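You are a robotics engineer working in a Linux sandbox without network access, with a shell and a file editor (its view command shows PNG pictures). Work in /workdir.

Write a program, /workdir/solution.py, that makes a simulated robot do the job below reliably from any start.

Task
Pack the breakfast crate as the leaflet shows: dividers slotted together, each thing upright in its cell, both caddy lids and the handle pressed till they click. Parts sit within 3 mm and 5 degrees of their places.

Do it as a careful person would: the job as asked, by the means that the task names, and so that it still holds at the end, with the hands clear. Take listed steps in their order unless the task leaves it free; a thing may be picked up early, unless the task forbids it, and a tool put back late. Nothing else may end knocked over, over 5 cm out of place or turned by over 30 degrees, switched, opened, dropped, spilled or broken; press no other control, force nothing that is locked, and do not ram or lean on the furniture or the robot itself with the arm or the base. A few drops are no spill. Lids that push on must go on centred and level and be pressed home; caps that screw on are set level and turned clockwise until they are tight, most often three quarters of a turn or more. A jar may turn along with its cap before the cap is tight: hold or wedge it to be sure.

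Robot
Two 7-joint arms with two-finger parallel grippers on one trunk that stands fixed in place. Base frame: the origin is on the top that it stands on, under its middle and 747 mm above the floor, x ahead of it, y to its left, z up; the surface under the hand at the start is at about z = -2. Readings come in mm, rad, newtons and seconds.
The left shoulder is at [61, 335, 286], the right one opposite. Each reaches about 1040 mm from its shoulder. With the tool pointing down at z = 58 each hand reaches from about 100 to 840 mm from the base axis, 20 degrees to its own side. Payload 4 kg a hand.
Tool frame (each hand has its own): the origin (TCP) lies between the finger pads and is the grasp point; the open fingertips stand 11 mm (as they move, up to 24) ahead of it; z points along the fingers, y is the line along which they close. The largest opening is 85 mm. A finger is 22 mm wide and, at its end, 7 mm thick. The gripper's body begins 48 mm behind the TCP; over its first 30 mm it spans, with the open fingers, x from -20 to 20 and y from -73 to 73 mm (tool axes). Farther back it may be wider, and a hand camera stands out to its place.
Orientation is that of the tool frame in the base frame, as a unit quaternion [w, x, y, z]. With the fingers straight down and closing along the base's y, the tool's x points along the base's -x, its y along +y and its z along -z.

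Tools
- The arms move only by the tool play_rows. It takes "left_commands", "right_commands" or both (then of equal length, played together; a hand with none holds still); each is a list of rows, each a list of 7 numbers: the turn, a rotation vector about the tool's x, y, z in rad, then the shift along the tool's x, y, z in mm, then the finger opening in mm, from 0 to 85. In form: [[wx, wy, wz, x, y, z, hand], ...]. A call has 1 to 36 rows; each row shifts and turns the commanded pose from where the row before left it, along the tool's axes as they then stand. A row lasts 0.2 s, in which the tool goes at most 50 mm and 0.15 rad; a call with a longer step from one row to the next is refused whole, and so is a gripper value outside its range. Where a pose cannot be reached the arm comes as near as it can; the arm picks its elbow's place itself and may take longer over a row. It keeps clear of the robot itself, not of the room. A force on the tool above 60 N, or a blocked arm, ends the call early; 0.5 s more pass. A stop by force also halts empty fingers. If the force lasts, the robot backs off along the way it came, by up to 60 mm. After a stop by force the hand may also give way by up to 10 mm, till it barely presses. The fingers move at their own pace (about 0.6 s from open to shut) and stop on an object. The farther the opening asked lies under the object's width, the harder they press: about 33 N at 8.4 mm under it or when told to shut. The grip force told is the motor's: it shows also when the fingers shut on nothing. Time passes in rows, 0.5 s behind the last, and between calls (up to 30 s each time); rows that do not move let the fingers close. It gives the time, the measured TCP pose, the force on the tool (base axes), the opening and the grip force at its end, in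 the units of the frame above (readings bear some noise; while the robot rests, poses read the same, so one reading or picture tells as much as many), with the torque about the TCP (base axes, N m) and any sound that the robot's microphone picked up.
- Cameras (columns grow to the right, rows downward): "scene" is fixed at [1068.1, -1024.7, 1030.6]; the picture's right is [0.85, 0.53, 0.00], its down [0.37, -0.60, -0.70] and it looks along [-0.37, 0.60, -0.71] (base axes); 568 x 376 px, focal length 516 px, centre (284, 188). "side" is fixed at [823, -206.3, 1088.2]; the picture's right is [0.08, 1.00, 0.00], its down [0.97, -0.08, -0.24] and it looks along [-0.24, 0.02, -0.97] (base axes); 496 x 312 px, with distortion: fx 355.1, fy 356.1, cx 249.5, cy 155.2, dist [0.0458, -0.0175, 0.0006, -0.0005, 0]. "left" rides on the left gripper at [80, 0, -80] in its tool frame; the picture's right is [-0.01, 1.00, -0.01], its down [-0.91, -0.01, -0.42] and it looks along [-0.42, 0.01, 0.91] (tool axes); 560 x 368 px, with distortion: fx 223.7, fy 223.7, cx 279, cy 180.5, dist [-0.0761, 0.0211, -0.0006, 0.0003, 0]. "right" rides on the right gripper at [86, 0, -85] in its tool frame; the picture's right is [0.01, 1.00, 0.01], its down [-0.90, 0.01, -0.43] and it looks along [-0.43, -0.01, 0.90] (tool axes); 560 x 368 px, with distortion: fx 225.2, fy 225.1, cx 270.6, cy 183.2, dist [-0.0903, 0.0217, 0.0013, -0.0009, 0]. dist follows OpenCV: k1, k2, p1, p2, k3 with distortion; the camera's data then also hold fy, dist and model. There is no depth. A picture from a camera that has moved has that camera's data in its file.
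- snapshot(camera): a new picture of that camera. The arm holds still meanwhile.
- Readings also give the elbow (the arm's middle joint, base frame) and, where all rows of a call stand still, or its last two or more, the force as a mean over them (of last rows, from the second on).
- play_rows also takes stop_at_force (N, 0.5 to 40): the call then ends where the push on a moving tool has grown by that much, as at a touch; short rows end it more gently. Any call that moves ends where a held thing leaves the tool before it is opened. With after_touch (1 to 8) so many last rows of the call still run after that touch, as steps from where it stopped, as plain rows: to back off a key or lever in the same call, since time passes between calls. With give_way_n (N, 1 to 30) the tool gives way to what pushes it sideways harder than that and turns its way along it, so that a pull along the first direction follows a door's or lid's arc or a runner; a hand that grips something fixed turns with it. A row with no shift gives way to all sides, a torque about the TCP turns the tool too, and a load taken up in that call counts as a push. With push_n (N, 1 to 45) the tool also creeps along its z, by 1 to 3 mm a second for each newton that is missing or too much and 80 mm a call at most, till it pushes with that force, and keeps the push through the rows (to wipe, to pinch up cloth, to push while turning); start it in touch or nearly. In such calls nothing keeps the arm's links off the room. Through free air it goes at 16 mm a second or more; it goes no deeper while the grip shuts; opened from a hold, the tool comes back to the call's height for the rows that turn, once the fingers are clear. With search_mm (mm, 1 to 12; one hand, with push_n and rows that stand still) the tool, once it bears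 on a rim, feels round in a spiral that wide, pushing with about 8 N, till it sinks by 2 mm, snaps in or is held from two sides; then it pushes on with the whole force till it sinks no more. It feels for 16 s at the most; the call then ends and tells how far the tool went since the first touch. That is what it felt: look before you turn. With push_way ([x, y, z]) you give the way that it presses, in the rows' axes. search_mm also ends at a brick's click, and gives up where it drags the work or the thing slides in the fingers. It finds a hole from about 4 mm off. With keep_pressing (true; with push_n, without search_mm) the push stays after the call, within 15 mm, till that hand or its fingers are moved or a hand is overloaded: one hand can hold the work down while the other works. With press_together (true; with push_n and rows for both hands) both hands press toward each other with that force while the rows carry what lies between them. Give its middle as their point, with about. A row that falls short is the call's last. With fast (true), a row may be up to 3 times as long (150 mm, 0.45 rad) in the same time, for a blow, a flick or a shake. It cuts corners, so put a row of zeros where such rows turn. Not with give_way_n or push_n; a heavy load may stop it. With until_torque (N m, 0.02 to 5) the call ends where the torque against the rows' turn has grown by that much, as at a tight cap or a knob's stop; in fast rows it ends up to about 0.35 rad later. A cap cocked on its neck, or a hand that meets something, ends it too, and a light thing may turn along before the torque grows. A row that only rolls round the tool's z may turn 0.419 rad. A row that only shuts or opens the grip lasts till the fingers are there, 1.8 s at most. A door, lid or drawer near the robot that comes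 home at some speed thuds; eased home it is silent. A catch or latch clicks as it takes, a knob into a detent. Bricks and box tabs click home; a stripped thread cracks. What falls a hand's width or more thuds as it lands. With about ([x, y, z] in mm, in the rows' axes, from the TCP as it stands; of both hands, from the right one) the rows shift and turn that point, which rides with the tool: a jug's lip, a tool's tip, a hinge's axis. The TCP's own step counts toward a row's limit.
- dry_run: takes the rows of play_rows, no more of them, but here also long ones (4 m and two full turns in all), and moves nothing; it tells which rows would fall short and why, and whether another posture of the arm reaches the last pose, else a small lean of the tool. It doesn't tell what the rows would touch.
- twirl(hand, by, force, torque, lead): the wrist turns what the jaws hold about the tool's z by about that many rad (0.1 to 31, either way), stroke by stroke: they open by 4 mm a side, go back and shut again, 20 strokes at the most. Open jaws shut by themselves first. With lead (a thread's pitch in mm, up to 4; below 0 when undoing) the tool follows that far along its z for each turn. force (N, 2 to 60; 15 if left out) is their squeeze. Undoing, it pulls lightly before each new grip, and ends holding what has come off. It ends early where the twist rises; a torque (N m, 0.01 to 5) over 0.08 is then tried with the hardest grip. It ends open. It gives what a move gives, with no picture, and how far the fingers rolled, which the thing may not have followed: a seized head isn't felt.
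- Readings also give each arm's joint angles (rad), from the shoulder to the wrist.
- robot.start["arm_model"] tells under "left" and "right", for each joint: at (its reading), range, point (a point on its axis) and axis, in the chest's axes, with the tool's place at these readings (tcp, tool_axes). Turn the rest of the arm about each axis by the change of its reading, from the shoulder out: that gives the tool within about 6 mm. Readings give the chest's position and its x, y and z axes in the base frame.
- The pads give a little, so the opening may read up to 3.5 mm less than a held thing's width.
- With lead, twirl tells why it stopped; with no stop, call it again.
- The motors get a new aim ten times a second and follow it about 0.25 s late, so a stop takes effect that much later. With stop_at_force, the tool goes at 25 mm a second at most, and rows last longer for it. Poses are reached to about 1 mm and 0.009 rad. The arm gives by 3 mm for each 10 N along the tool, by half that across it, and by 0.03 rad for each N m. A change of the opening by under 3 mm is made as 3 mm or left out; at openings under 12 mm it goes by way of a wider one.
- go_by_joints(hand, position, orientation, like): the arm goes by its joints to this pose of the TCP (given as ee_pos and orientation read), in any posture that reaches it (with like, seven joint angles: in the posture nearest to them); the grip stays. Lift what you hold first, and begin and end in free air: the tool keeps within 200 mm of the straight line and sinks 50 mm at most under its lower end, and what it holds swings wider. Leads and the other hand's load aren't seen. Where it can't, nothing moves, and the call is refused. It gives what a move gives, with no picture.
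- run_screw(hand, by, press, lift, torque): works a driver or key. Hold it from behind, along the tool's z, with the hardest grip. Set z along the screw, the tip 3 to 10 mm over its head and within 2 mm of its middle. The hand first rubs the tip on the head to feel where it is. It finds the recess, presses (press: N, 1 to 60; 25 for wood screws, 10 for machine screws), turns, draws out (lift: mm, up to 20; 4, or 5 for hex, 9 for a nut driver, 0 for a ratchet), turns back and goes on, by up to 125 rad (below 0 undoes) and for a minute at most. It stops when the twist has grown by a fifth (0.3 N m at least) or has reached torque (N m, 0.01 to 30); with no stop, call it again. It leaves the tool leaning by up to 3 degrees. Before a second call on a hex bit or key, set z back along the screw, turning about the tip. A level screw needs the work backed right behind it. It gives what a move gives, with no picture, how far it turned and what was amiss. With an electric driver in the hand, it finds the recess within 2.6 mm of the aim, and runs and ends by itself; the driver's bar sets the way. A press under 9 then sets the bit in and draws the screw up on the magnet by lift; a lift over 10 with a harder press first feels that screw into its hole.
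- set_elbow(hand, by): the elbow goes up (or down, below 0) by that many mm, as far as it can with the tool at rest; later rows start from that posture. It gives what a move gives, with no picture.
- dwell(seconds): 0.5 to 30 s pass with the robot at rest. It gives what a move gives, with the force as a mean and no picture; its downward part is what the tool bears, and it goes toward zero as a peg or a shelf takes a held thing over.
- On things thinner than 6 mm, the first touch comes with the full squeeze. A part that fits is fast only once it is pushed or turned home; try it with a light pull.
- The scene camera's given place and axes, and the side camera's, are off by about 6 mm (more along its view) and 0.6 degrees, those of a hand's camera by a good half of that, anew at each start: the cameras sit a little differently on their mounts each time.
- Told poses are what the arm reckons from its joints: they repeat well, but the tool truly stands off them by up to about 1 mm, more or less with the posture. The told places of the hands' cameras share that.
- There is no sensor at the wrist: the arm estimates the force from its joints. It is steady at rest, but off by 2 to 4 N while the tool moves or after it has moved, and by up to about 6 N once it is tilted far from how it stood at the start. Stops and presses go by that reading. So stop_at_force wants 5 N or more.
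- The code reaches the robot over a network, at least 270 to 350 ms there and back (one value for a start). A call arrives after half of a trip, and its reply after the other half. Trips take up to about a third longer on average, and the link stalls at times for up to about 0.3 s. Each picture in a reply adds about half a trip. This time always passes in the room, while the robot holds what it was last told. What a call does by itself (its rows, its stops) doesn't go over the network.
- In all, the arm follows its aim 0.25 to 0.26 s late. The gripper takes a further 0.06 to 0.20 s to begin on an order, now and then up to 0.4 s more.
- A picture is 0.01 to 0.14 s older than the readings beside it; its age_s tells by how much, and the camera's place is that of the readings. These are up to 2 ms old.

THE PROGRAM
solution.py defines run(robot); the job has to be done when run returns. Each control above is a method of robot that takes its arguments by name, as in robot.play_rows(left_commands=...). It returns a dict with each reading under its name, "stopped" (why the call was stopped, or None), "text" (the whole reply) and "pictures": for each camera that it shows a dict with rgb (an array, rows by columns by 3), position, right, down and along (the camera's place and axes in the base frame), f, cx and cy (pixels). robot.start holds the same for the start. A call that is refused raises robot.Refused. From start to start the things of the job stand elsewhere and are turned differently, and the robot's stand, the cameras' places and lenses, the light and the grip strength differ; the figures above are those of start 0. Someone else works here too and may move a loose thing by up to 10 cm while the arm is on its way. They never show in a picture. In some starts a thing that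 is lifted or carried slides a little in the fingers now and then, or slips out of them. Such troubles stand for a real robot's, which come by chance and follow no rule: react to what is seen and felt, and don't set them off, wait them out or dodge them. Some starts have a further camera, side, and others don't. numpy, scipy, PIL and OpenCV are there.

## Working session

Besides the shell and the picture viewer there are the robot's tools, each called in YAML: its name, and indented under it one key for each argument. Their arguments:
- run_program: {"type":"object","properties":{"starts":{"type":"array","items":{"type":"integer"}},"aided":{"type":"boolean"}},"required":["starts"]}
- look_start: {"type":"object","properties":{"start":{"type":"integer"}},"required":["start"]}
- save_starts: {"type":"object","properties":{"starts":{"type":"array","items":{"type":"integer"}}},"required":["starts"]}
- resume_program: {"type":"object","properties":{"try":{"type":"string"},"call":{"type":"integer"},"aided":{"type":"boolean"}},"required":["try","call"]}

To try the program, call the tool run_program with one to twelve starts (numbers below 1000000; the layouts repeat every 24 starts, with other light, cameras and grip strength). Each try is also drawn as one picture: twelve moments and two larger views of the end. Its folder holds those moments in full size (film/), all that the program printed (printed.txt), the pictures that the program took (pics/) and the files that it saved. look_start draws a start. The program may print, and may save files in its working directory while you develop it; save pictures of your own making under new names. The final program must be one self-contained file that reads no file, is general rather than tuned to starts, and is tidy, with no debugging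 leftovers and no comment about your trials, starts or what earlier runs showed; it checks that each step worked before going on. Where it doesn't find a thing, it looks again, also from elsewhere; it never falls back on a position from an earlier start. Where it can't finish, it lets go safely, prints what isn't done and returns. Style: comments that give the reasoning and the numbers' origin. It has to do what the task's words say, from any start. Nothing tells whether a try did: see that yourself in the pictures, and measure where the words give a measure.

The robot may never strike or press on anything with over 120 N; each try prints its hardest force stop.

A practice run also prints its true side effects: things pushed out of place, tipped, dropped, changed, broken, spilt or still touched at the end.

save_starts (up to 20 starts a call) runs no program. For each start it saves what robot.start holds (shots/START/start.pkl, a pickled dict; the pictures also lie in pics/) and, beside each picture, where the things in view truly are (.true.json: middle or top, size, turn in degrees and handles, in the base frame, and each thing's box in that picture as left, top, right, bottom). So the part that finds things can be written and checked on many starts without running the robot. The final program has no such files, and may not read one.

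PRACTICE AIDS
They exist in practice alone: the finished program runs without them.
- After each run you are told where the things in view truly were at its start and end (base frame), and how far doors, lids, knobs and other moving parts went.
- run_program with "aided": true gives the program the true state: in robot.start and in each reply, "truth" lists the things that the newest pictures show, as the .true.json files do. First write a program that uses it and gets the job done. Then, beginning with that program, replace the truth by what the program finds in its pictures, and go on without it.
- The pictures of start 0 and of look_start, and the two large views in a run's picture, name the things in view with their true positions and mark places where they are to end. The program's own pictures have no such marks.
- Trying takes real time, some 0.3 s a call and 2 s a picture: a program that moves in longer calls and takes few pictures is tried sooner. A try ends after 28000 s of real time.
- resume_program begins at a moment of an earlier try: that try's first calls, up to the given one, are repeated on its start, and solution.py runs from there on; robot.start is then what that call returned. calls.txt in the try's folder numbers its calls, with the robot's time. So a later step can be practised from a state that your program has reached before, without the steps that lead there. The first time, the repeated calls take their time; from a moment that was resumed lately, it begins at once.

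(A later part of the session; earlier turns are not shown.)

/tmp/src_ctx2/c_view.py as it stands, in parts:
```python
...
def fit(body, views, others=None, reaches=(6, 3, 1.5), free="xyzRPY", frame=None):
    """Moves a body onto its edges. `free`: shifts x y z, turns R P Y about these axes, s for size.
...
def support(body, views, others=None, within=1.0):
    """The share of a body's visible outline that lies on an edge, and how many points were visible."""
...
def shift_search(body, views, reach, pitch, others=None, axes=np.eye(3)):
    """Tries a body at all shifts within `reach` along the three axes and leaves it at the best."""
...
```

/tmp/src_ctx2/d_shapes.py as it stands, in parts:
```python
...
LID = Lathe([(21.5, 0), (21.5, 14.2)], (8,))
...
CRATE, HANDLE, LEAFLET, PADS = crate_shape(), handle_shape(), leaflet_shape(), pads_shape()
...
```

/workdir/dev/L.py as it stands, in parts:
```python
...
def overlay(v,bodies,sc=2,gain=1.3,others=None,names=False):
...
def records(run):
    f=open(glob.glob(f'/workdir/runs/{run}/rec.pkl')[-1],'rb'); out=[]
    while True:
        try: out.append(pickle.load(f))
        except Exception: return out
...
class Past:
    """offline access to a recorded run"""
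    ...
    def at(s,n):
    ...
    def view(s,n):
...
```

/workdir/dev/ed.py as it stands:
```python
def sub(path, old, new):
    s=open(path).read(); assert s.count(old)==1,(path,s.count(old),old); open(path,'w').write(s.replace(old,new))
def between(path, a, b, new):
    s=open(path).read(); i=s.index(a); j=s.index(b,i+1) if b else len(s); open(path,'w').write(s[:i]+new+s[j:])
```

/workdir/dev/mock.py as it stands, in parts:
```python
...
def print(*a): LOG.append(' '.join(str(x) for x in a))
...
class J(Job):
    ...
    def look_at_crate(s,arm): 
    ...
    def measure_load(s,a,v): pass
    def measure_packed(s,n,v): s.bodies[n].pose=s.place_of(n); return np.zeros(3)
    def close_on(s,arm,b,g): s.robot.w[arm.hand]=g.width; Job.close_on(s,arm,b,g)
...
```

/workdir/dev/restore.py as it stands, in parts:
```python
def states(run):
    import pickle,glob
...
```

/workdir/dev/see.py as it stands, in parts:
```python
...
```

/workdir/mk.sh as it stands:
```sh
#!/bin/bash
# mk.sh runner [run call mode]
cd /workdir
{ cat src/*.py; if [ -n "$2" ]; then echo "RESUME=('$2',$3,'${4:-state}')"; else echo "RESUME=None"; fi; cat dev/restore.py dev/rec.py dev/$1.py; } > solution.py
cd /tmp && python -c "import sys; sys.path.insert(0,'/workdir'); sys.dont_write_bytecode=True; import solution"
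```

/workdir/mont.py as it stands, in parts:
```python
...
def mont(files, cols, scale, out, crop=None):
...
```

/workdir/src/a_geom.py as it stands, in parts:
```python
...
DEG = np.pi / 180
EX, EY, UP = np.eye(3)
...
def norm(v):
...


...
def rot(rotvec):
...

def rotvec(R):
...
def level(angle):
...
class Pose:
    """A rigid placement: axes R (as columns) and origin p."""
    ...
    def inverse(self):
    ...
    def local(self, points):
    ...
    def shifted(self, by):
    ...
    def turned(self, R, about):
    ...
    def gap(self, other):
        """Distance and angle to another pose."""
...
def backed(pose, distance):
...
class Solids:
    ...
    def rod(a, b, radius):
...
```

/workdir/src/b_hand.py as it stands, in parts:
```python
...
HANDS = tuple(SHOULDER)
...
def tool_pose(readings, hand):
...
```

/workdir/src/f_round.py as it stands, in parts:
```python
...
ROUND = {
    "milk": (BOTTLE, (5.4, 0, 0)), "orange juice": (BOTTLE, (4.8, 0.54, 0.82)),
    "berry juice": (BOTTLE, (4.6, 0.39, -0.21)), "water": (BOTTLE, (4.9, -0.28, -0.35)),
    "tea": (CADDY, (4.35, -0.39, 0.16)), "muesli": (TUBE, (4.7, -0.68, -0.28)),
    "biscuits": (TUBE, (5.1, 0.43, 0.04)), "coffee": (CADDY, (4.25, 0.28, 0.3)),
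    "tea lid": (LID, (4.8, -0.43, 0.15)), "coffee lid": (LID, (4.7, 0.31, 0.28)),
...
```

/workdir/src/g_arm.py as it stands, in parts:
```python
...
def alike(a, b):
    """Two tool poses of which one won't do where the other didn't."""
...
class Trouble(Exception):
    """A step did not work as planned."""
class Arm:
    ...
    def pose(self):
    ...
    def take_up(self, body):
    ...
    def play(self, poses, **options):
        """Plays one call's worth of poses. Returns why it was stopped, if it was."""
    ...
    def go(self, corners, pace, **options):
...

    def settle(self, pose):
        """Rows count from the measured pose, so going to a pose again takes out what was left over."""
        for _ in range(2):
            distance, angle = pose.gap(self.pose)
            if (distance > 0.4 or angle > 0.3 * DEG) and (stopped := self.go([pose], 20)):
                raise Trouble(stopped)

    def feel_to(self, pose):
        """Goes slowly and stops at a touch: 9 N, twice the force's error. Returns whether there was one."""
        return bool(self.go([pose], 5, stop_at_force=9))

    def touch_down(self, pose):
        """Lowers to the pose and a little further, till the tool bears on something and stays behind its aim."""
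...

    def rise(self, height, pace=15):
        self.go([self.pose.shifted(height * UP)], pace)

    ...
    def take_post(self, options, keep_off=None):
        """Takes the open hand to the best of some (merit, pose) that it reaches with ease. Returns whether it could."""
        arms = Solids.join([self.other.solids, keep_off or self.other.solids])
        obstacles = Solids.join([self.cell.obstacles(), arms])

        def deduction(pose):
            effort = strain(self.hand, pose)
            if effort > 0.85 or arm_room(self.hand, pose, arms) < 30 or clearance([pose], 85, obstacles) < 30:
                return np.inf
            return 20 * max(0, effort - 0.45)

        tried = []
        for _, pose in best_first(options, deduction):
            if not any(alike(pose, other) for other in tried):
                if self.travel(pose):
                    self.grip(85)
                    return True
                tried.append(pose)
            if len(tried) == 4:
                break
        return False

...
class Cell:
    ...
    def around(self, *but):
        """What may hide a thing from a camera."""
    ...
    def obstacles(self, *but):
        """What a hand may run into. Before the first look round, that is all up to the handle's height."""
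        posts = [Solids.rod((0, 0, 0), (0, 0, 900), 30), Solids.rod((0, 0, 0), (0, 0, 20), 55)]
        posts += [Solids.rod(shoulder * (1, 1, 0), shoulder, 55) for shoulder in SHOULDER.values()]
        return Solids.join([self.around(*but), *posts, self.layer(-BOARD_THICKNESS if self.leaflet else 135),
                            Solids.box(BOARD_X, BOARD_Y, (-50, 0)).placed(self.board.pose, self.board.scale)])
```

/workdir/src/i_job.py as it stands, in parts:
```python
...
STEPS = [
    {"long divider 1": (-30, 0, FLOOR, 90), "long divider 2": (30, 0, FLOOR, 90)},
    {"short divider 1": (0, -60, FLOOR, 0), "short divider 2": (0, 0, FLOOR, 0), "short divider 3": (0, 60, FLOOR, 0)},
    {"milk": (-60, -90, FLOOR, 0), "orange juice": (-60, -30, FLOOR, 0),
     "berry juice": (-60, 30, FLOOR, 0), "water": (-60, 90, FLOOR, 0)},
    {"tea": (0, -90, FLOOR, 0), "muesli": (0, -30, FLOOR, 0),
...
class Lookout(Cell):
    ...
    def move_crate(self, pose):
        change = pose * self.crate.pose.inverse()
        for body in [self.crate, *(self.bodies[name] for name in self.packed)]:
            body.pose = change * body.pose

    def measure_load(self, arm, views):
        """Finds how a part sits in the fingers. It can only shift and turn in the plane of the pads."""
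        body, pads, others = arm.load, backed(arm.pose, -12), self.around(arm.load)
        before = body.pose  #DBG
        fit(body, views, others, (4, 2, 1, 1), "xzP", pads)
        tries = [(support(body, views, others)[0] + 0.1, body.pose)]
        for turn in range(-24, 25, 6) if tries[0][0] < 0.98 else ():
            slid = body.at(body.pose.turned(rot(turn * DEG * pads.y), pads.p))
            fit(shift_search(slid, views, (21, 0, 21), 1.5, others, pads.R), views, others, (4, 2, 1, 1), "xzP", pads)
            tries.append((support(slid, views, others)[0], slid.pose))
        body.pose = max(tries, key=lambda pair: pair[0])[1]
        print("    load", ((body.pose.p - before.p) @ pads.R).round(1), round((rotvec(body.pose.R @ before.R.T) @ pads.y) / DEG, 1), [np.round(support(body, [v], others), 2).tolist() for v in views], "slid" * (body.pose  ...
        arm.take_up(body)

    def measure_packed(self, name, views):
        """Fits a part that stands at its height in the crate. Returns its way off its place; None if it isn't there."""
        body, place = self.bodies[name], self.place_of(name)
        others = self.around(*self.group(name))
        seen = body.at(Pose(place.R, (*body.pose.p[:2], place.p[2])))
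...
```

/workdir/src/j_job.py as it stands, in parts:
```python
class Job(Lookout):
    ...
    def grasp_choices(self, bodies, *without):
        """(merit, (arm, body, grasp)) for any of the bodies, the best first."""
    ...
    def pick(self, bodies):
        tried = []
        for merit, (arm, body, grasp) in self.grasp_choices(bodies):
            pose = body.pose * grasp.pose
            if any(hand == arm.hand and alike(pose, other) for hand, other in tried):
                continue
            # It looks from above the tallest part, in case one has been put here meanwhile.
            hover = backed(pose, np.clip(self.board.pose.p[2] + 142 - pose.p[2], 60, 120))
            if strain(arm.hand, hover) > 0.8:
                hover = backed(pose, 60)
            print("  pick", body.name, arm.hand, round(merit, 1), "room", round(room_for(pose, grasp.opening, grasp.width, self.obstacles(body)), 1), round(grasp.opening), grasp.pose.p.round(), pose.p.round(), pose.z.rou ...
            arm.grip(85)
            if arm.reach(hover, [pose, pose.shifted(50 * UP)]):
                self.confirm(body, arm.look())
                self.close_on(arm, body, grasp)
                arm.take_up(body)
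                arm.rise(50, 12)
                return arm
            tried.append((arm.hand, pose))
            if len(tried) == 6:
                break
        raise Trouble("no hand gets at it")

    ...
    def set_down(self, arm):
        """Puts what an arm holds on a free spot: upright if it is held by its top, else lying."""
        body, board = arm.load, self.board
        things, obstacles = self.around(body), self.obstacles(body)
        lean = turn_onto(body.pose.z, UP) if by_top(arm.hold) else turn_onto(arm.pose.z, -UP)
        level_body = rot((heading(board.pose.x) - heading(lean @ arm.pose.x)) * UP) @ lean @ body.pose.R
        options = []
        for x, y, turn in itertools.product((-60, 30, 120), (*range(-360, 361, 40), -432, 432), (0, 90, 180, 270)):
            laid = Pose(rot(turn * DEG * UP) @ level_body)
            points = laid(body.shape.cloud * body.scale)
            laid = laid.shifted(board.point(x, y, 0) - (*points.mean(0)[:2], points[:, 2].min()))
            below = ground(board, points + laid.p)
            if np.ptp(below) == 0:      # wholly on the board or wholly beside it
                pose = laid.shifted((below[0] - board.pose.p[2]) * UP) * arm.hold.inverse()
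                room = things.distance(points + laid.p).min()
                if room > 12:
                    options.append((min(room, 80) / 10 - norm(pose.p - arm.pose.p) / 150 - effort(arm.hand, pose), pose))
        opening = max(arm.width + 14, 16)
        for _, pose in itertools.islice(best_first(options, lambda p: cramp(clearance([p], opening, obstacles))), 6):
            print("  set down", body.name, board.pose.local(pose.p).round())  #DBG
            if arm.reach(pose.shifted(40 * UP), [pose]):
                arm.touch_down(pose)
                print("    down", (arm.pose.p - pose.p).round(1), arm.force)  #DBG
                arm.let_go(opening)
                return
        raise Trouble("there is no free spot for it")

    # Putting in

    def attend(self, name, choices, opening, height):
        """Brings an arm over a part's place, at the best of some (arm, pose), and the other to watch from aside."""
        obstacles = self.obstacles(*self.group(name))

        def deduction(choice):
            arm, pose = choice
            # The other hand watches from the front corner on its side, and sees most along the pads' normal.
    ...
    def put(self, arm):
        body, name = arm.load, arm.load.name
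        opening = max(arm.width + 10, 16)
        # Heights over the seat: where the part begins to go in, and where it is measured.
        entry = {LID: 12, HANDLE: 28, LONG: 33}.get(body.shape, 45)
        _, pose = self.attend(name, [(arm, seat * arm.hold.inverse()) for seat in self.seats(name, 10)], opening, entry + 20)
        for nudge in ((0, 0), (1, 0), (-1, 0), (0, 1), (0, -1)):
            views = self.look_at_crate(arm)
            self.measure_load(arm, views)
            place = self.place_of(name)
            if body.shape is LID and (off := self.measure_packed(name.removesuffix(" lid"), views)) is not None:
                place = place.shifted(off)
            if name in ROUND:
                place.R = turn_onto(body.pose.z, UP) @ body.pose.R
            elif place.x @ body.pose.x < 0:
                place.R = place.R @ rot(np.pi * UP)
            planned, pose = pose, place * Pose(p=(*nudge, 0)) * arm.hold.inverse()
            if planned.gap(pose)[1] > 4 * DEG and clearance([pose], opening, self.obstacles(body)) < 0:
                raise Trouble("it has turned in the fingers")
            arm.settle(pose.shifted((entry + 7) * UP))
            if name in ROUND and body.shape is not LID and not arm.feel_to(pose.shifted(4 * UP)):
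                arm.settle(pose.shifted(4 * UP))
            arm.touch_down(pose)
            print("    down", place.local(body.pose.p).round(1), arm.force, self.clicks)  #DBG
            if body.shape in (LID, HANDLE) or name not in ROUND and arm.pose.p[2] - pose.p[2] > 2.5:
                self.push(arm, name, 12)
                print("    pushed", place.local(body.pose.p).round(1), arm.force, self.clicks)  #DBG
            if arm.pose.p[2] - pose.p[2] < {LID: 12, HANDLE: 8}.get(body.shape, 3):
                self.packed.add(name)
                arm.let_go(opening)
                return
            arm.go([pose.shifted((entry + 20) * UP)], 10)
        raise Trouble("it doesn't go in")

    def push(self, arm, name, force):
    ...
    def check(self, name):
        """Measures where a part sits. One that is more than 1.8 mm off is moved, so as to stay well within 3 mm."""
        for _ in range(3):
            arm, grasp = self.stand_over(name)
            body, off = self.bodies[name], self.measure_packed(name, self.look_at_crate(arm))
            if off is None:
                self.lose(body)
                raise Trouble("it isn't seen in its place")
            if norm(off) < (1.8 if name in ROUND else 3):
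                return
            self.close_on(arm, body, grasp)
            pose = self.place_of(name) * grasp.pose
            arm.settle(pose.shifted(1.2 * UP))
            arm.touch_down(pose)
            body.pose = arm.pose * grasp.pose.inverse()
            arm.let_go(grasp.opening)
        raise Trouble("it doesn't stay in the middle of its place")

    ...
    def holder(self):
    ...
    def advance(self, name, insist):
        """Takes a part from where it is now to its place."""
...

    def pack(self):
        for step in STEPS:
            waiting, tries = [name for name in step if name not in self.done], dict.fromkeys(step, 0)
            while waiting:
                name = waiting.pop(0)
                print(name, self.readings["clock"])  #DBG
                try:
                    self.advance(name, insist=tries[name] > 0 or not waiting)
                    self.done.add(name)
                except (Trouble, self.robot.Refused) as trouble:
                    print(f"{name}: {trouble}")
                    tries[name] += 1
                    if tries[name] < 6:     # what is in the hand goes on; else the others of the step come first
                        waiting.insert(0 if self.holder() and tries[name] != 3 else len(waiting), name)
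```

```bash
cd /workdir/dev; df -h /workdir | tail -1; du -sh ../runs; python - <<'EOF'
from L import *
D=[]
for r in ('012_start33','012_start35'):
    R=records(r); rd=R[0][2]
    for n,(a,k,o) in enumerate(R):
        if a=='play_rows' and 'left_ee_pos' in o:
            for h in HANDS:
                if h+'_commands' in k and not o['stopped'] and 'push_n' not in k and n<480:
                    p0=p=tool_pose(rd,h)
                    for row in k[h+'_commands']: p=p*Pose(rot(row[:3]),row[3:6])
                    q=tool_pose(o,h); D.append([norm(p.p-p0.p),*(q.p-p.p),*(rotvec(q.R@p.R.T)/DEG),'stop_at_force' in k])
        if 'left_ee_pos' in o: rd=o
D=np.array(D)
for lo,hi in ((0,1e-6),(1e-6,.6),(.6,1),(1,3),(3,30),(30,70),(70,1000)):
  for f in (0,1):
    m=(D[:,0]>=lo)&(D[:,0]<hi)&(D[:,7]==f)
    if m.any(): print(lo,hi,f,m.sum(),D[m,1:7].mean(0),D[m,1:7].std(0),np.abs(D[m,1:4]).max(0))
EOF
```

```text
/dev/vda        252G  2.8G   79G   4% /
1.3G	../runs
0 1e-06 0 118 [ 0.02 -0.02 -0.06  0.    0.01 -0.01] [0.27 0.35 0.5  0.11 0.12 0.12] [0.9 1.6 2.6]
1e-06 0.6 0 43 [ 0.09  0.03  0.03  0.02 -0.02  0.01] [0.42 0.38 0.33 0.19 0.18 0.19] [1.07 0.92 0.81]
0.6 1 0 55 [ 0.22 -0.14  0.08  0.05  0.02  0.03] [0.47 0.48 0.54 0.23 0.19 0.18] [1.11 1.41 1.23]
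1 3 0 31 [-0.03  0.04  0.2   0.03 -0.   -0.01] [0.55 0.43 0.48 0.19 0.23 0.2 ] [1.15 0.99 1.02]
3 30 0 66 [ 0.01  0.03 -0.07 -0.01  0.02 -0.06] [0.45 0.44 0.39 0.17 0.19 0.19] [1.36 1.06 1.02]
3 30 1 11 [ 0.37  0.35  3.2  -0.07  0.01 -0.02] [0.52 0.53 0.49 0.15 0.27 0.1 ] [1.16 1.25 4.06]
30 70 0 98 [-0.09 -0.05 -0.58  0.02  0.   -0.02] [0.61 0.5  1.46 0.12 0.17 0.13] [2.17 1.91 5.64]
30 70 1 53 [-0.13  0.03  0.24 -0.08 -0.01 -0.03] [0.46 0.44 1.22 0.18 0.17 0.19] [1.01 1.38 4.41]
70 1000 0 119 [-0.05  0.01  0.07 -0.01  0.    0.02] [0.64 0.73 0.78 0.18 0.19 0.19] [1.78 2.   2.67]
```

```bash
cd /workdir/dev; python - <<'EOF'
from L import *
P=Past('012_start33'); j=P.at(234); V=[P.view(234),P.view(235)]
arm=j.arms['right']; b=arm.load; o=j.around(b); pads=backed(arm.pose,-12)
print([support(b,[v],o) for v in V]); ims=[overlay(v,[b],1.4) for v in V]
p0=b.pose
fit(b,V,o,(4,2,1,1),'xzP',pads); print([support(b,[v],o) for v in V], (b.pose.p-p0.p)@pads.R, b.pose.gap(p0)[1]/DEG)
fit(b,V,o,(4,2,1,1),'xyzRPY',pads); print([support(b,[v],o) for v in V], (b.pose.p-p0.p)@pads.R, rotvec(b.pose.R@p0.R.T)@pads.R/DEG)
ims+=[overlay(v,[b],1.4) for v in V]
mont(ims,2,1,'/workdir/v/a.png')
EOF
```

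```text
[(np.float64(0.7003547663489829), 48), (np.float64(0.5349231553706856), 45)]
[(np.float64(0.5850303714036384), 46), (np.float64(0.5994417007103047), 51)] [ 0.74 -0.   -7.04] 3.7857690309252217
[(np.float64(0.6832433573672021), 46), (np.float64(0.7981484894431963), 41)] [  1.15  -3.04 -10.34] [-0.37 -5.22  1.82]
```

View /workdir/v/a.png

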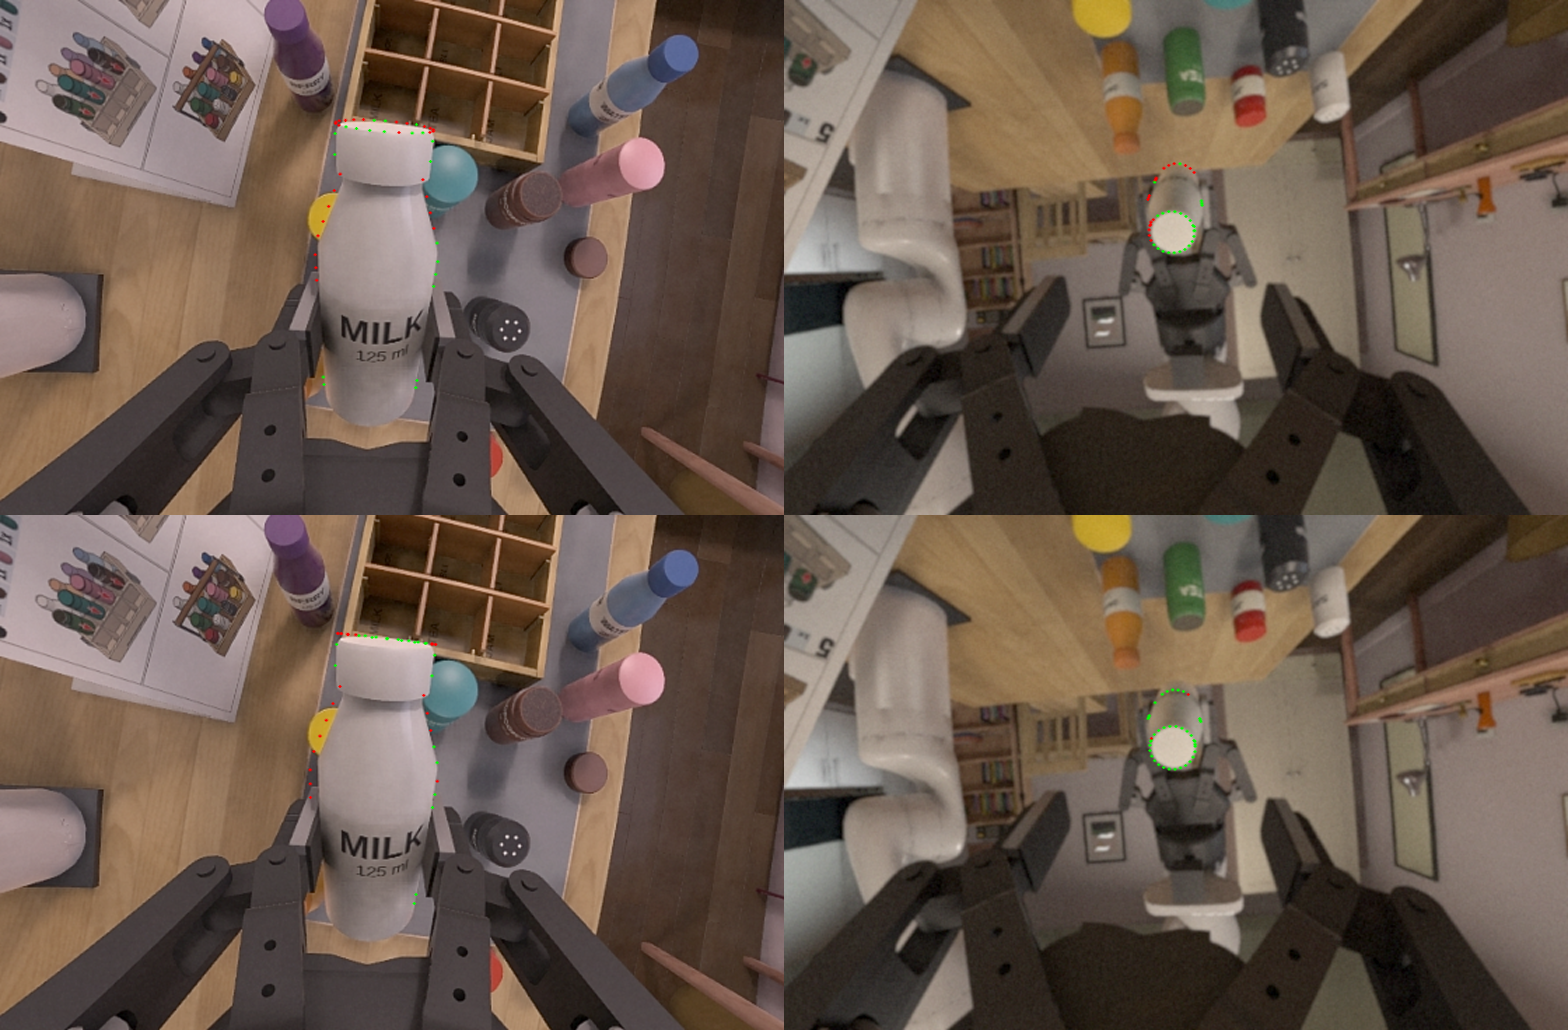

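```bash
cd /workdir; cat > /tmp/e2.py <<'EOF'
from ed import *
sub('src/i_job.py','''        change = pose * self.crate.pose.inverse()
        for body in [self.crate, *(self.bodies[name] for name in self.packed)]:
            body.pose = change * body.pose
''','''        change, self.crate.pose = pose * self.crate.pose.inverse(), pose
        for name in self.packed:
            self.bodies[name].pose = change * self.bodies[name].pose
''')
between('src/i_job.py','        before = body.pose  #DBG','    def measure_packed','''        before = body.pose  #DBG

        def evidence(guess):
            share, count = support(fit(guess, views, others, (4, 2, 1, 1), "xzP", pads), views, others)
            return (share - 0.2) * count        # a fifth of any outline meets edges by chance

        tries = [(1.2 * evidence(body), body.pose)]      # mostly it hasn't slid
        for turn in range(-24, 25, 6):
            slid = body.at(body.pose.turned(rot(turn * DEG * pads.y), pads.p))
            tries.append((evidence(shift_search(slid, views, (21, 0, 21), 1.5, others, pads.R)), slid.pose))
        body.pose = max(tries, key=lambda pair: pair[0])[1]
        print("    load", pads.local((body.pose * before.inverse())(pads.p)).round(1), round((rotvec(body.pose.R @ before.R.T) @ pads.y) / DEG, 1), [np.round(support(body, [v], others), 2).tolist() for v in views], "slid" * (body.pose is not tries[0][1]), round(max([t[0] for t in tries[1:]]) / tries[0][0], 2))  #DBG
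        arm.take_up(body)

''')
between('src/g_arm.py','    def settle','    def feel_to','''    def settle(self, pose):
        """A short way in free air, unless the tool is there to within the arm's own scatter."""
        distance, angle = pose.gap(self.pose)
        if (distance > 1.2 or angle > 0.6 * DEG) and (stopped := self.go([pose], 20)):
            raise Trouble(stopped)

''')
sub('src/g_arm.py','''    def rise(self''','''    def stir(self, pose, radius):
        """Rubs in a small circle round a pose's plumb line, 2 mm (4 N) into the touch, to find a slot."""
        middle = pose.shifted((self.pose.p[2] - pose.p[2] - 2) * UP)
        self.play([middle.shifted(radius * level(a)) for a in np.arange(0, 7, 0.6)] + [middle])

    def rise(self''')
between('src/j_job.py','        for nudge in ((0, 0)','            views = self.look_at_crate(arm)','        for _ in range(3):\n')
sub('src/j_job.py','place * Pose(p=(*nudge, 0)) * arm.hold.inverse()','place * arm.hold.inverse()')
between('src/j_job.py','            if name in ROUND and body.shape is not LID and not','                self.packed.add(name)','''            arm.touch_down(pose)
            print("    down", place.local(body.pose.p).round(1), arm.force, self.clicks)  #DBG
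            slack = {HANDLE: 8}.get(body.shape, 3.5)
            for radius in (1.2, 1.2, 2):
                if arm.pose.p[2] - pose.p[2] > slack:
                    arm.stir(pose, radius)
                    print("    stirred", place.local(body.pose.p).round(1), arm.force)  #DBG
                    arm.touch_down(pose)
                    print("    down", place.local(body.pose.p).round(1), arm.force, self.clicks)  #DBG
            if body.shape in (LID, HANDLE):
                self.push(arm, name, 12)
                print("    pushed", place.local(body.pose.p).round(1), arm.force, self.clicks)  #DBG
            if arm.pose.p[2] - pose.p[2] < slack:
''')
between('src/j_job.py','    def pack(self)',None,'''    def pack(self):
        for step in STEPS:
            waiting, tries = [name for name in step if name not in self.done], dict.fromkeys(step, 0)
            while waiting:
                name = waiting.pop(0)
                print(name, self.readings["clock"])  #DBG
                try:
                    self.advance(name, insist=tries[name] > 0 or not waiting)
                    self.done.add(name)
                except (Trouble, self.robot.Refused) as trouble:
                    print(f"{name}: {trouble}")
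                    tries[name] += 1 + 2 * ("in sight" in str(trouble))
                    if tries[name] < 5:     # what is in the hand goes on; else the others of the step come first
                        waiting.insert(0 if self.holder() and tries[name] != 3 else len(waiting), name)
            if not self.done >= set(step):
                return
''')
EOF
PYTHONPATH=dev python /tmp/e2.py; ./mk.sh run1; cd dev; OMP_NUM_THREADS=1 python mock.py - '011*' 2>&1 | cut -c1-170 | grep -v "merit.*handle" | head -60
```

```text
== 011_start38 calls 340 clock 758 cpu 20 undone []
   noway 0 meets 1 setdown 1
== 011_start40 calls 373 clock 852 cpu 39 undone []
   noway 0 meets 4 setdown 1
  pick long divider 1 left -5.9 room 3.0 11 [ 0.  0. 64.] [503. 335.  71.] [-0. -0. -1.]
orange juice: it is hard to get at, and waits
  merit -12.1 {'tea': np.float64(0.0), 'biscuits': np.float64(1.3)}
  pick orange juice right -12.1 room 0.5 49 [ 4. 17. 13.] [ 564. -415.   38.] [-0.26  0.02 -0.97]
== 011_start41 calls 343 clock 772 cpu 22 undone []
   noway 0 meets 1 setdown 1
== 011_start42 calls 353 clock 795 cpu 18 undone []
   noway 4 meets 2 setdown 1
  merit -5.7 {'salt': np.float64(0.0)}
  pick coffee lid right -5.7 room 4.8 61 [-8. -5. 25.] [712. -30.  28.] [ 0.06  0.21 -0.98]
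== 011_start44 calls 343 clock 784 cpu 16 undone []
   noway 0 meets 1 setdown 1
== 011_start45 calls 130 clock 359 cpu 22 undone ['water', 'tea', 'muesli', 'biscuits', 'coffee', 'tea lid', 'coffee lid', 'jam', 'salt', 'pepper', 'honey', 'handle']
   noway 30 meets 1 setdown 1
water: no hand gets at it
== 011_start46 calls 363 clock 840 cpu 23 undone []
   noway 0 meets 3 setdown 1
== 011_start47 calls 112 clock 325 cpu 10 undone ['orange juice', 'berry juice', 'water', 'tea', 'muesli', 'biscuits', 'coffee', 'tea lid', 'coffee lid', 'jam', 'salt', '
   noway 1 meets 0 setdown 1
  pick long divider 2 left -9.3 room 0.6 11 [ 0.  0. 62.] [416. 351.  63.] [ 0.  0. -1.]
Traceback (most recent call last):
  File "/workdir/dev/mock.py", line 51, in <module>
    try: j.pack()
         ~~~~~~^^
  File "/workdir/src/j_job.py", line 359, in pack
    self.advance(name, insist=tries[name] > 0 or not waiting)
    ~~~~~~~~~~~~^^^^^^^^^^^^^^^^^^^^^^^^^^^^^^^^^^^^^^^^^^^^^
  File "/workdir/src/j_job.py", line 344, in advance
    self.search(name)
    ~~~~~~~~~~~^^^^^^
  File "/workdir/src/i_job.py", line 122, in search
    if body in self.doubted(best_views(views, body.middle, 5), body.middle, 1):
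                            ~~~~~~~~~~^^^^^^^^^^^^^^^^^^^^^^^
  File "/workdir/src/f_round.py", line 202, in best_views
    return sorted((v for v in views if v.sees(point[None])[0]), key=lambda v: norm(v.pose.p - point))[:most]
           ~~~~~~^^^^^^^^^^^^^^^^^^^^^^^^^^^^^^^^^^^^^^^^^^^^^^^^^^^^^^^^^^^^^^^^^^^^^^^^^^^^^^^^^^^^
  File "/workdir/src/f_round.py", line 202, in <genexpr>
    return sorted((v for v in views if v.sees(point[None])[0]), key=lambda v: norm(v.pose.p - point))[:most]
                                       ^^^^^^
AttributeError: 'NoneType' object has no attribute 'sees'
```

```bash
cd /workdir/dev; OMP_NUM_THREADS=1 python mock.py all '011_start45' 2>&1 | cut -c1-170 | grep -B14 -A8 -m1 "^water" ; python see.py 011_start45 all 1.3 2 30-44
```

```text
    down [-0.  0.  0.] [ 0.4 -1.  -0.5] 0
    eye [ 92.  77. 222.] 1.00
orange juice 299.89999999999964
  pick orange juice right -0.2 room 7.8 47 [  0.   0. 120.] [ 444. -238.  121.] [ 0.  0. -1.]
    grip 29.275786881178885 29.3 [0. 0. 0.] [ 0.4 -1.  -0.5]
    eye [ 44. 171. 222.] 0.95
    down [ 0. -0.  0.] [ 0.4 -1.  -0.5] 0
    eye [ 44. 171. 222.] 0.95
berry juice 326.8999999999996
  pick berry juice right -0.1 room 40.0 47 [  0.   0. 120.] [ 346. -156.  121.] [ 0.  0. -1.]
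    grip 29.275786881178885 29.3 [0. 0. 0.] [ 0.4 -1.  -0.5]
    eye [ 44. 231. 222.] 0.98
    down [-0.  0.  0.] [ 0.4 -1.  -0.5] 0
    eye [ 44. 231. 222.] 0.95
water 354.4999999999995
  pick water left -3.1 room 9.8 47 [  0.   0. 120.] [ 173. -257.  112.] [ 0.  0. -1.]
   no way left [ 173. -257.  172.] [ 0.  0. -1.]
  pick water left -3.3 room 8.5 47 [  0.   0. 120.] [ 173. -257.  112.] [ 0.  0. -1.]
   no way left [ 173. -257.  172.] [ 0.  0. -1.]
  pick water left -3.5 room 23.2 47 [  0.   0. 120.] [ 173. -257.  112.] [ 0.  0. -1.]
   no way left [ 173. -257.  172.] [ 0.  0. -1.]
  pick water left -3.7 room 36.5 47 [  0.   0. 120.] [ 173. -257.  112.] [ 0.  0. -1.]
   no way left [ 173. -257.  172.] [ 0.  0. -1.]
```

View /workdir/v/a.png

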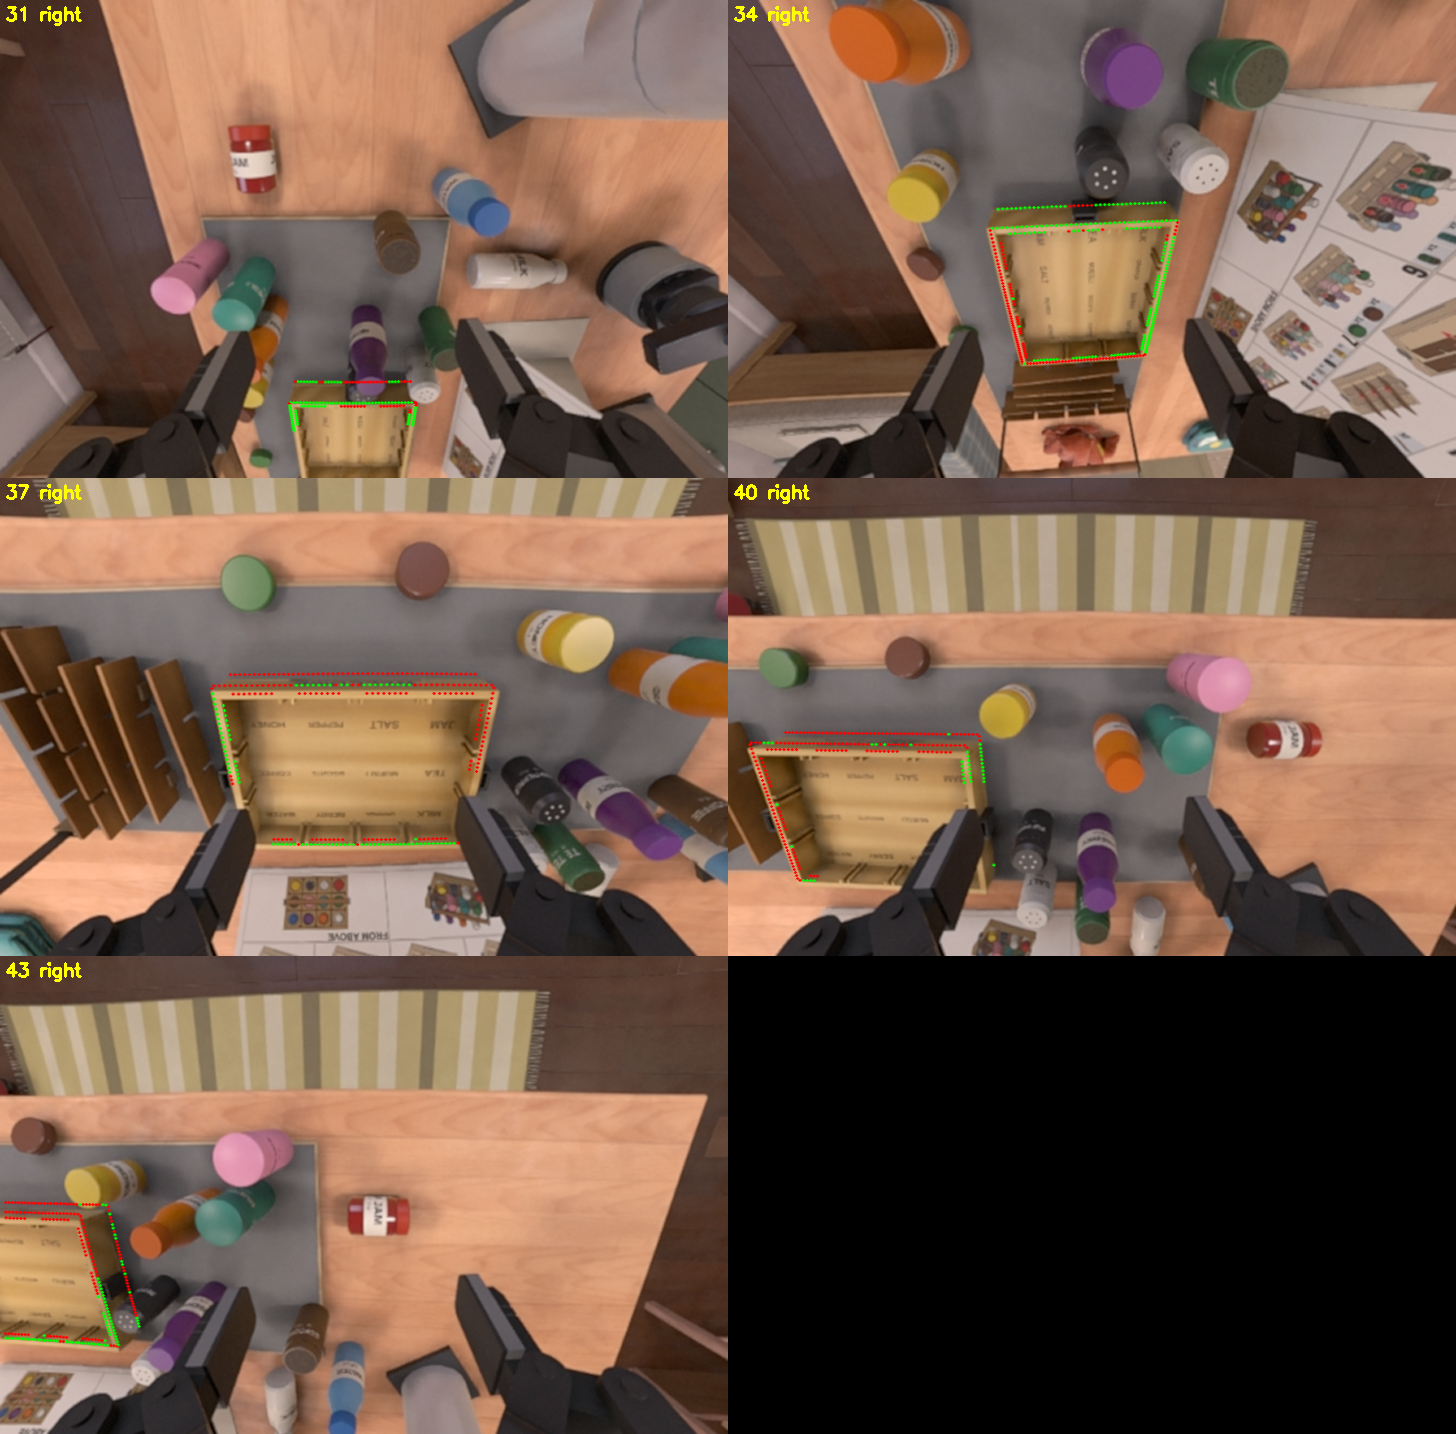

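```bash
cd /workdir; cat > /tmp/e3.py <<'EOF'
from ed import *
sub('src/j_job.py','''        tried = []
        for merit, (arm, body, grasp) in self.grasp_choices(bodies):
            pose = body.pose * grasp.pose
            if any(hand == arm.hand and alike(pose, other) for hand, other in tried):''','''        tried = {arm: [] for arm in self.arms.values()}
        for merit, (arm, body, grasp) in self.grasp_choices(bodies):
            pose = body.pose * grasp.pose
            if len(tried[arm]) == 4 or any(alike(pose, other) for other in tried[arm]):''')
sub('src/j_job.py','''            tried.append((arm.hand, pose))
            if len(tried) == 6:
                break
''','''            tried[arm].append(pose)
''')
sub('src/g_arm.py','Solids.rod(shoulder * (1, 1, 0), shoulder, 55) for','Solids.rod(shoulder * (1, 1, 0), shoulder + 120 * UP, 60) for')
EOF
PYTHONPATH=dev python /tmp/e3.py; ./mk.sh run1; cd dev; OMP_NUM_THREADS=1 python mock.py - '011_start45' 2>&1 | cut -c1-170 | grep -v "merit.*handle" | head
```

```text
== 011_start45 calls 357 clock 843 cpu 22 undone []
   noway 1 meets 2 setdown 1
```

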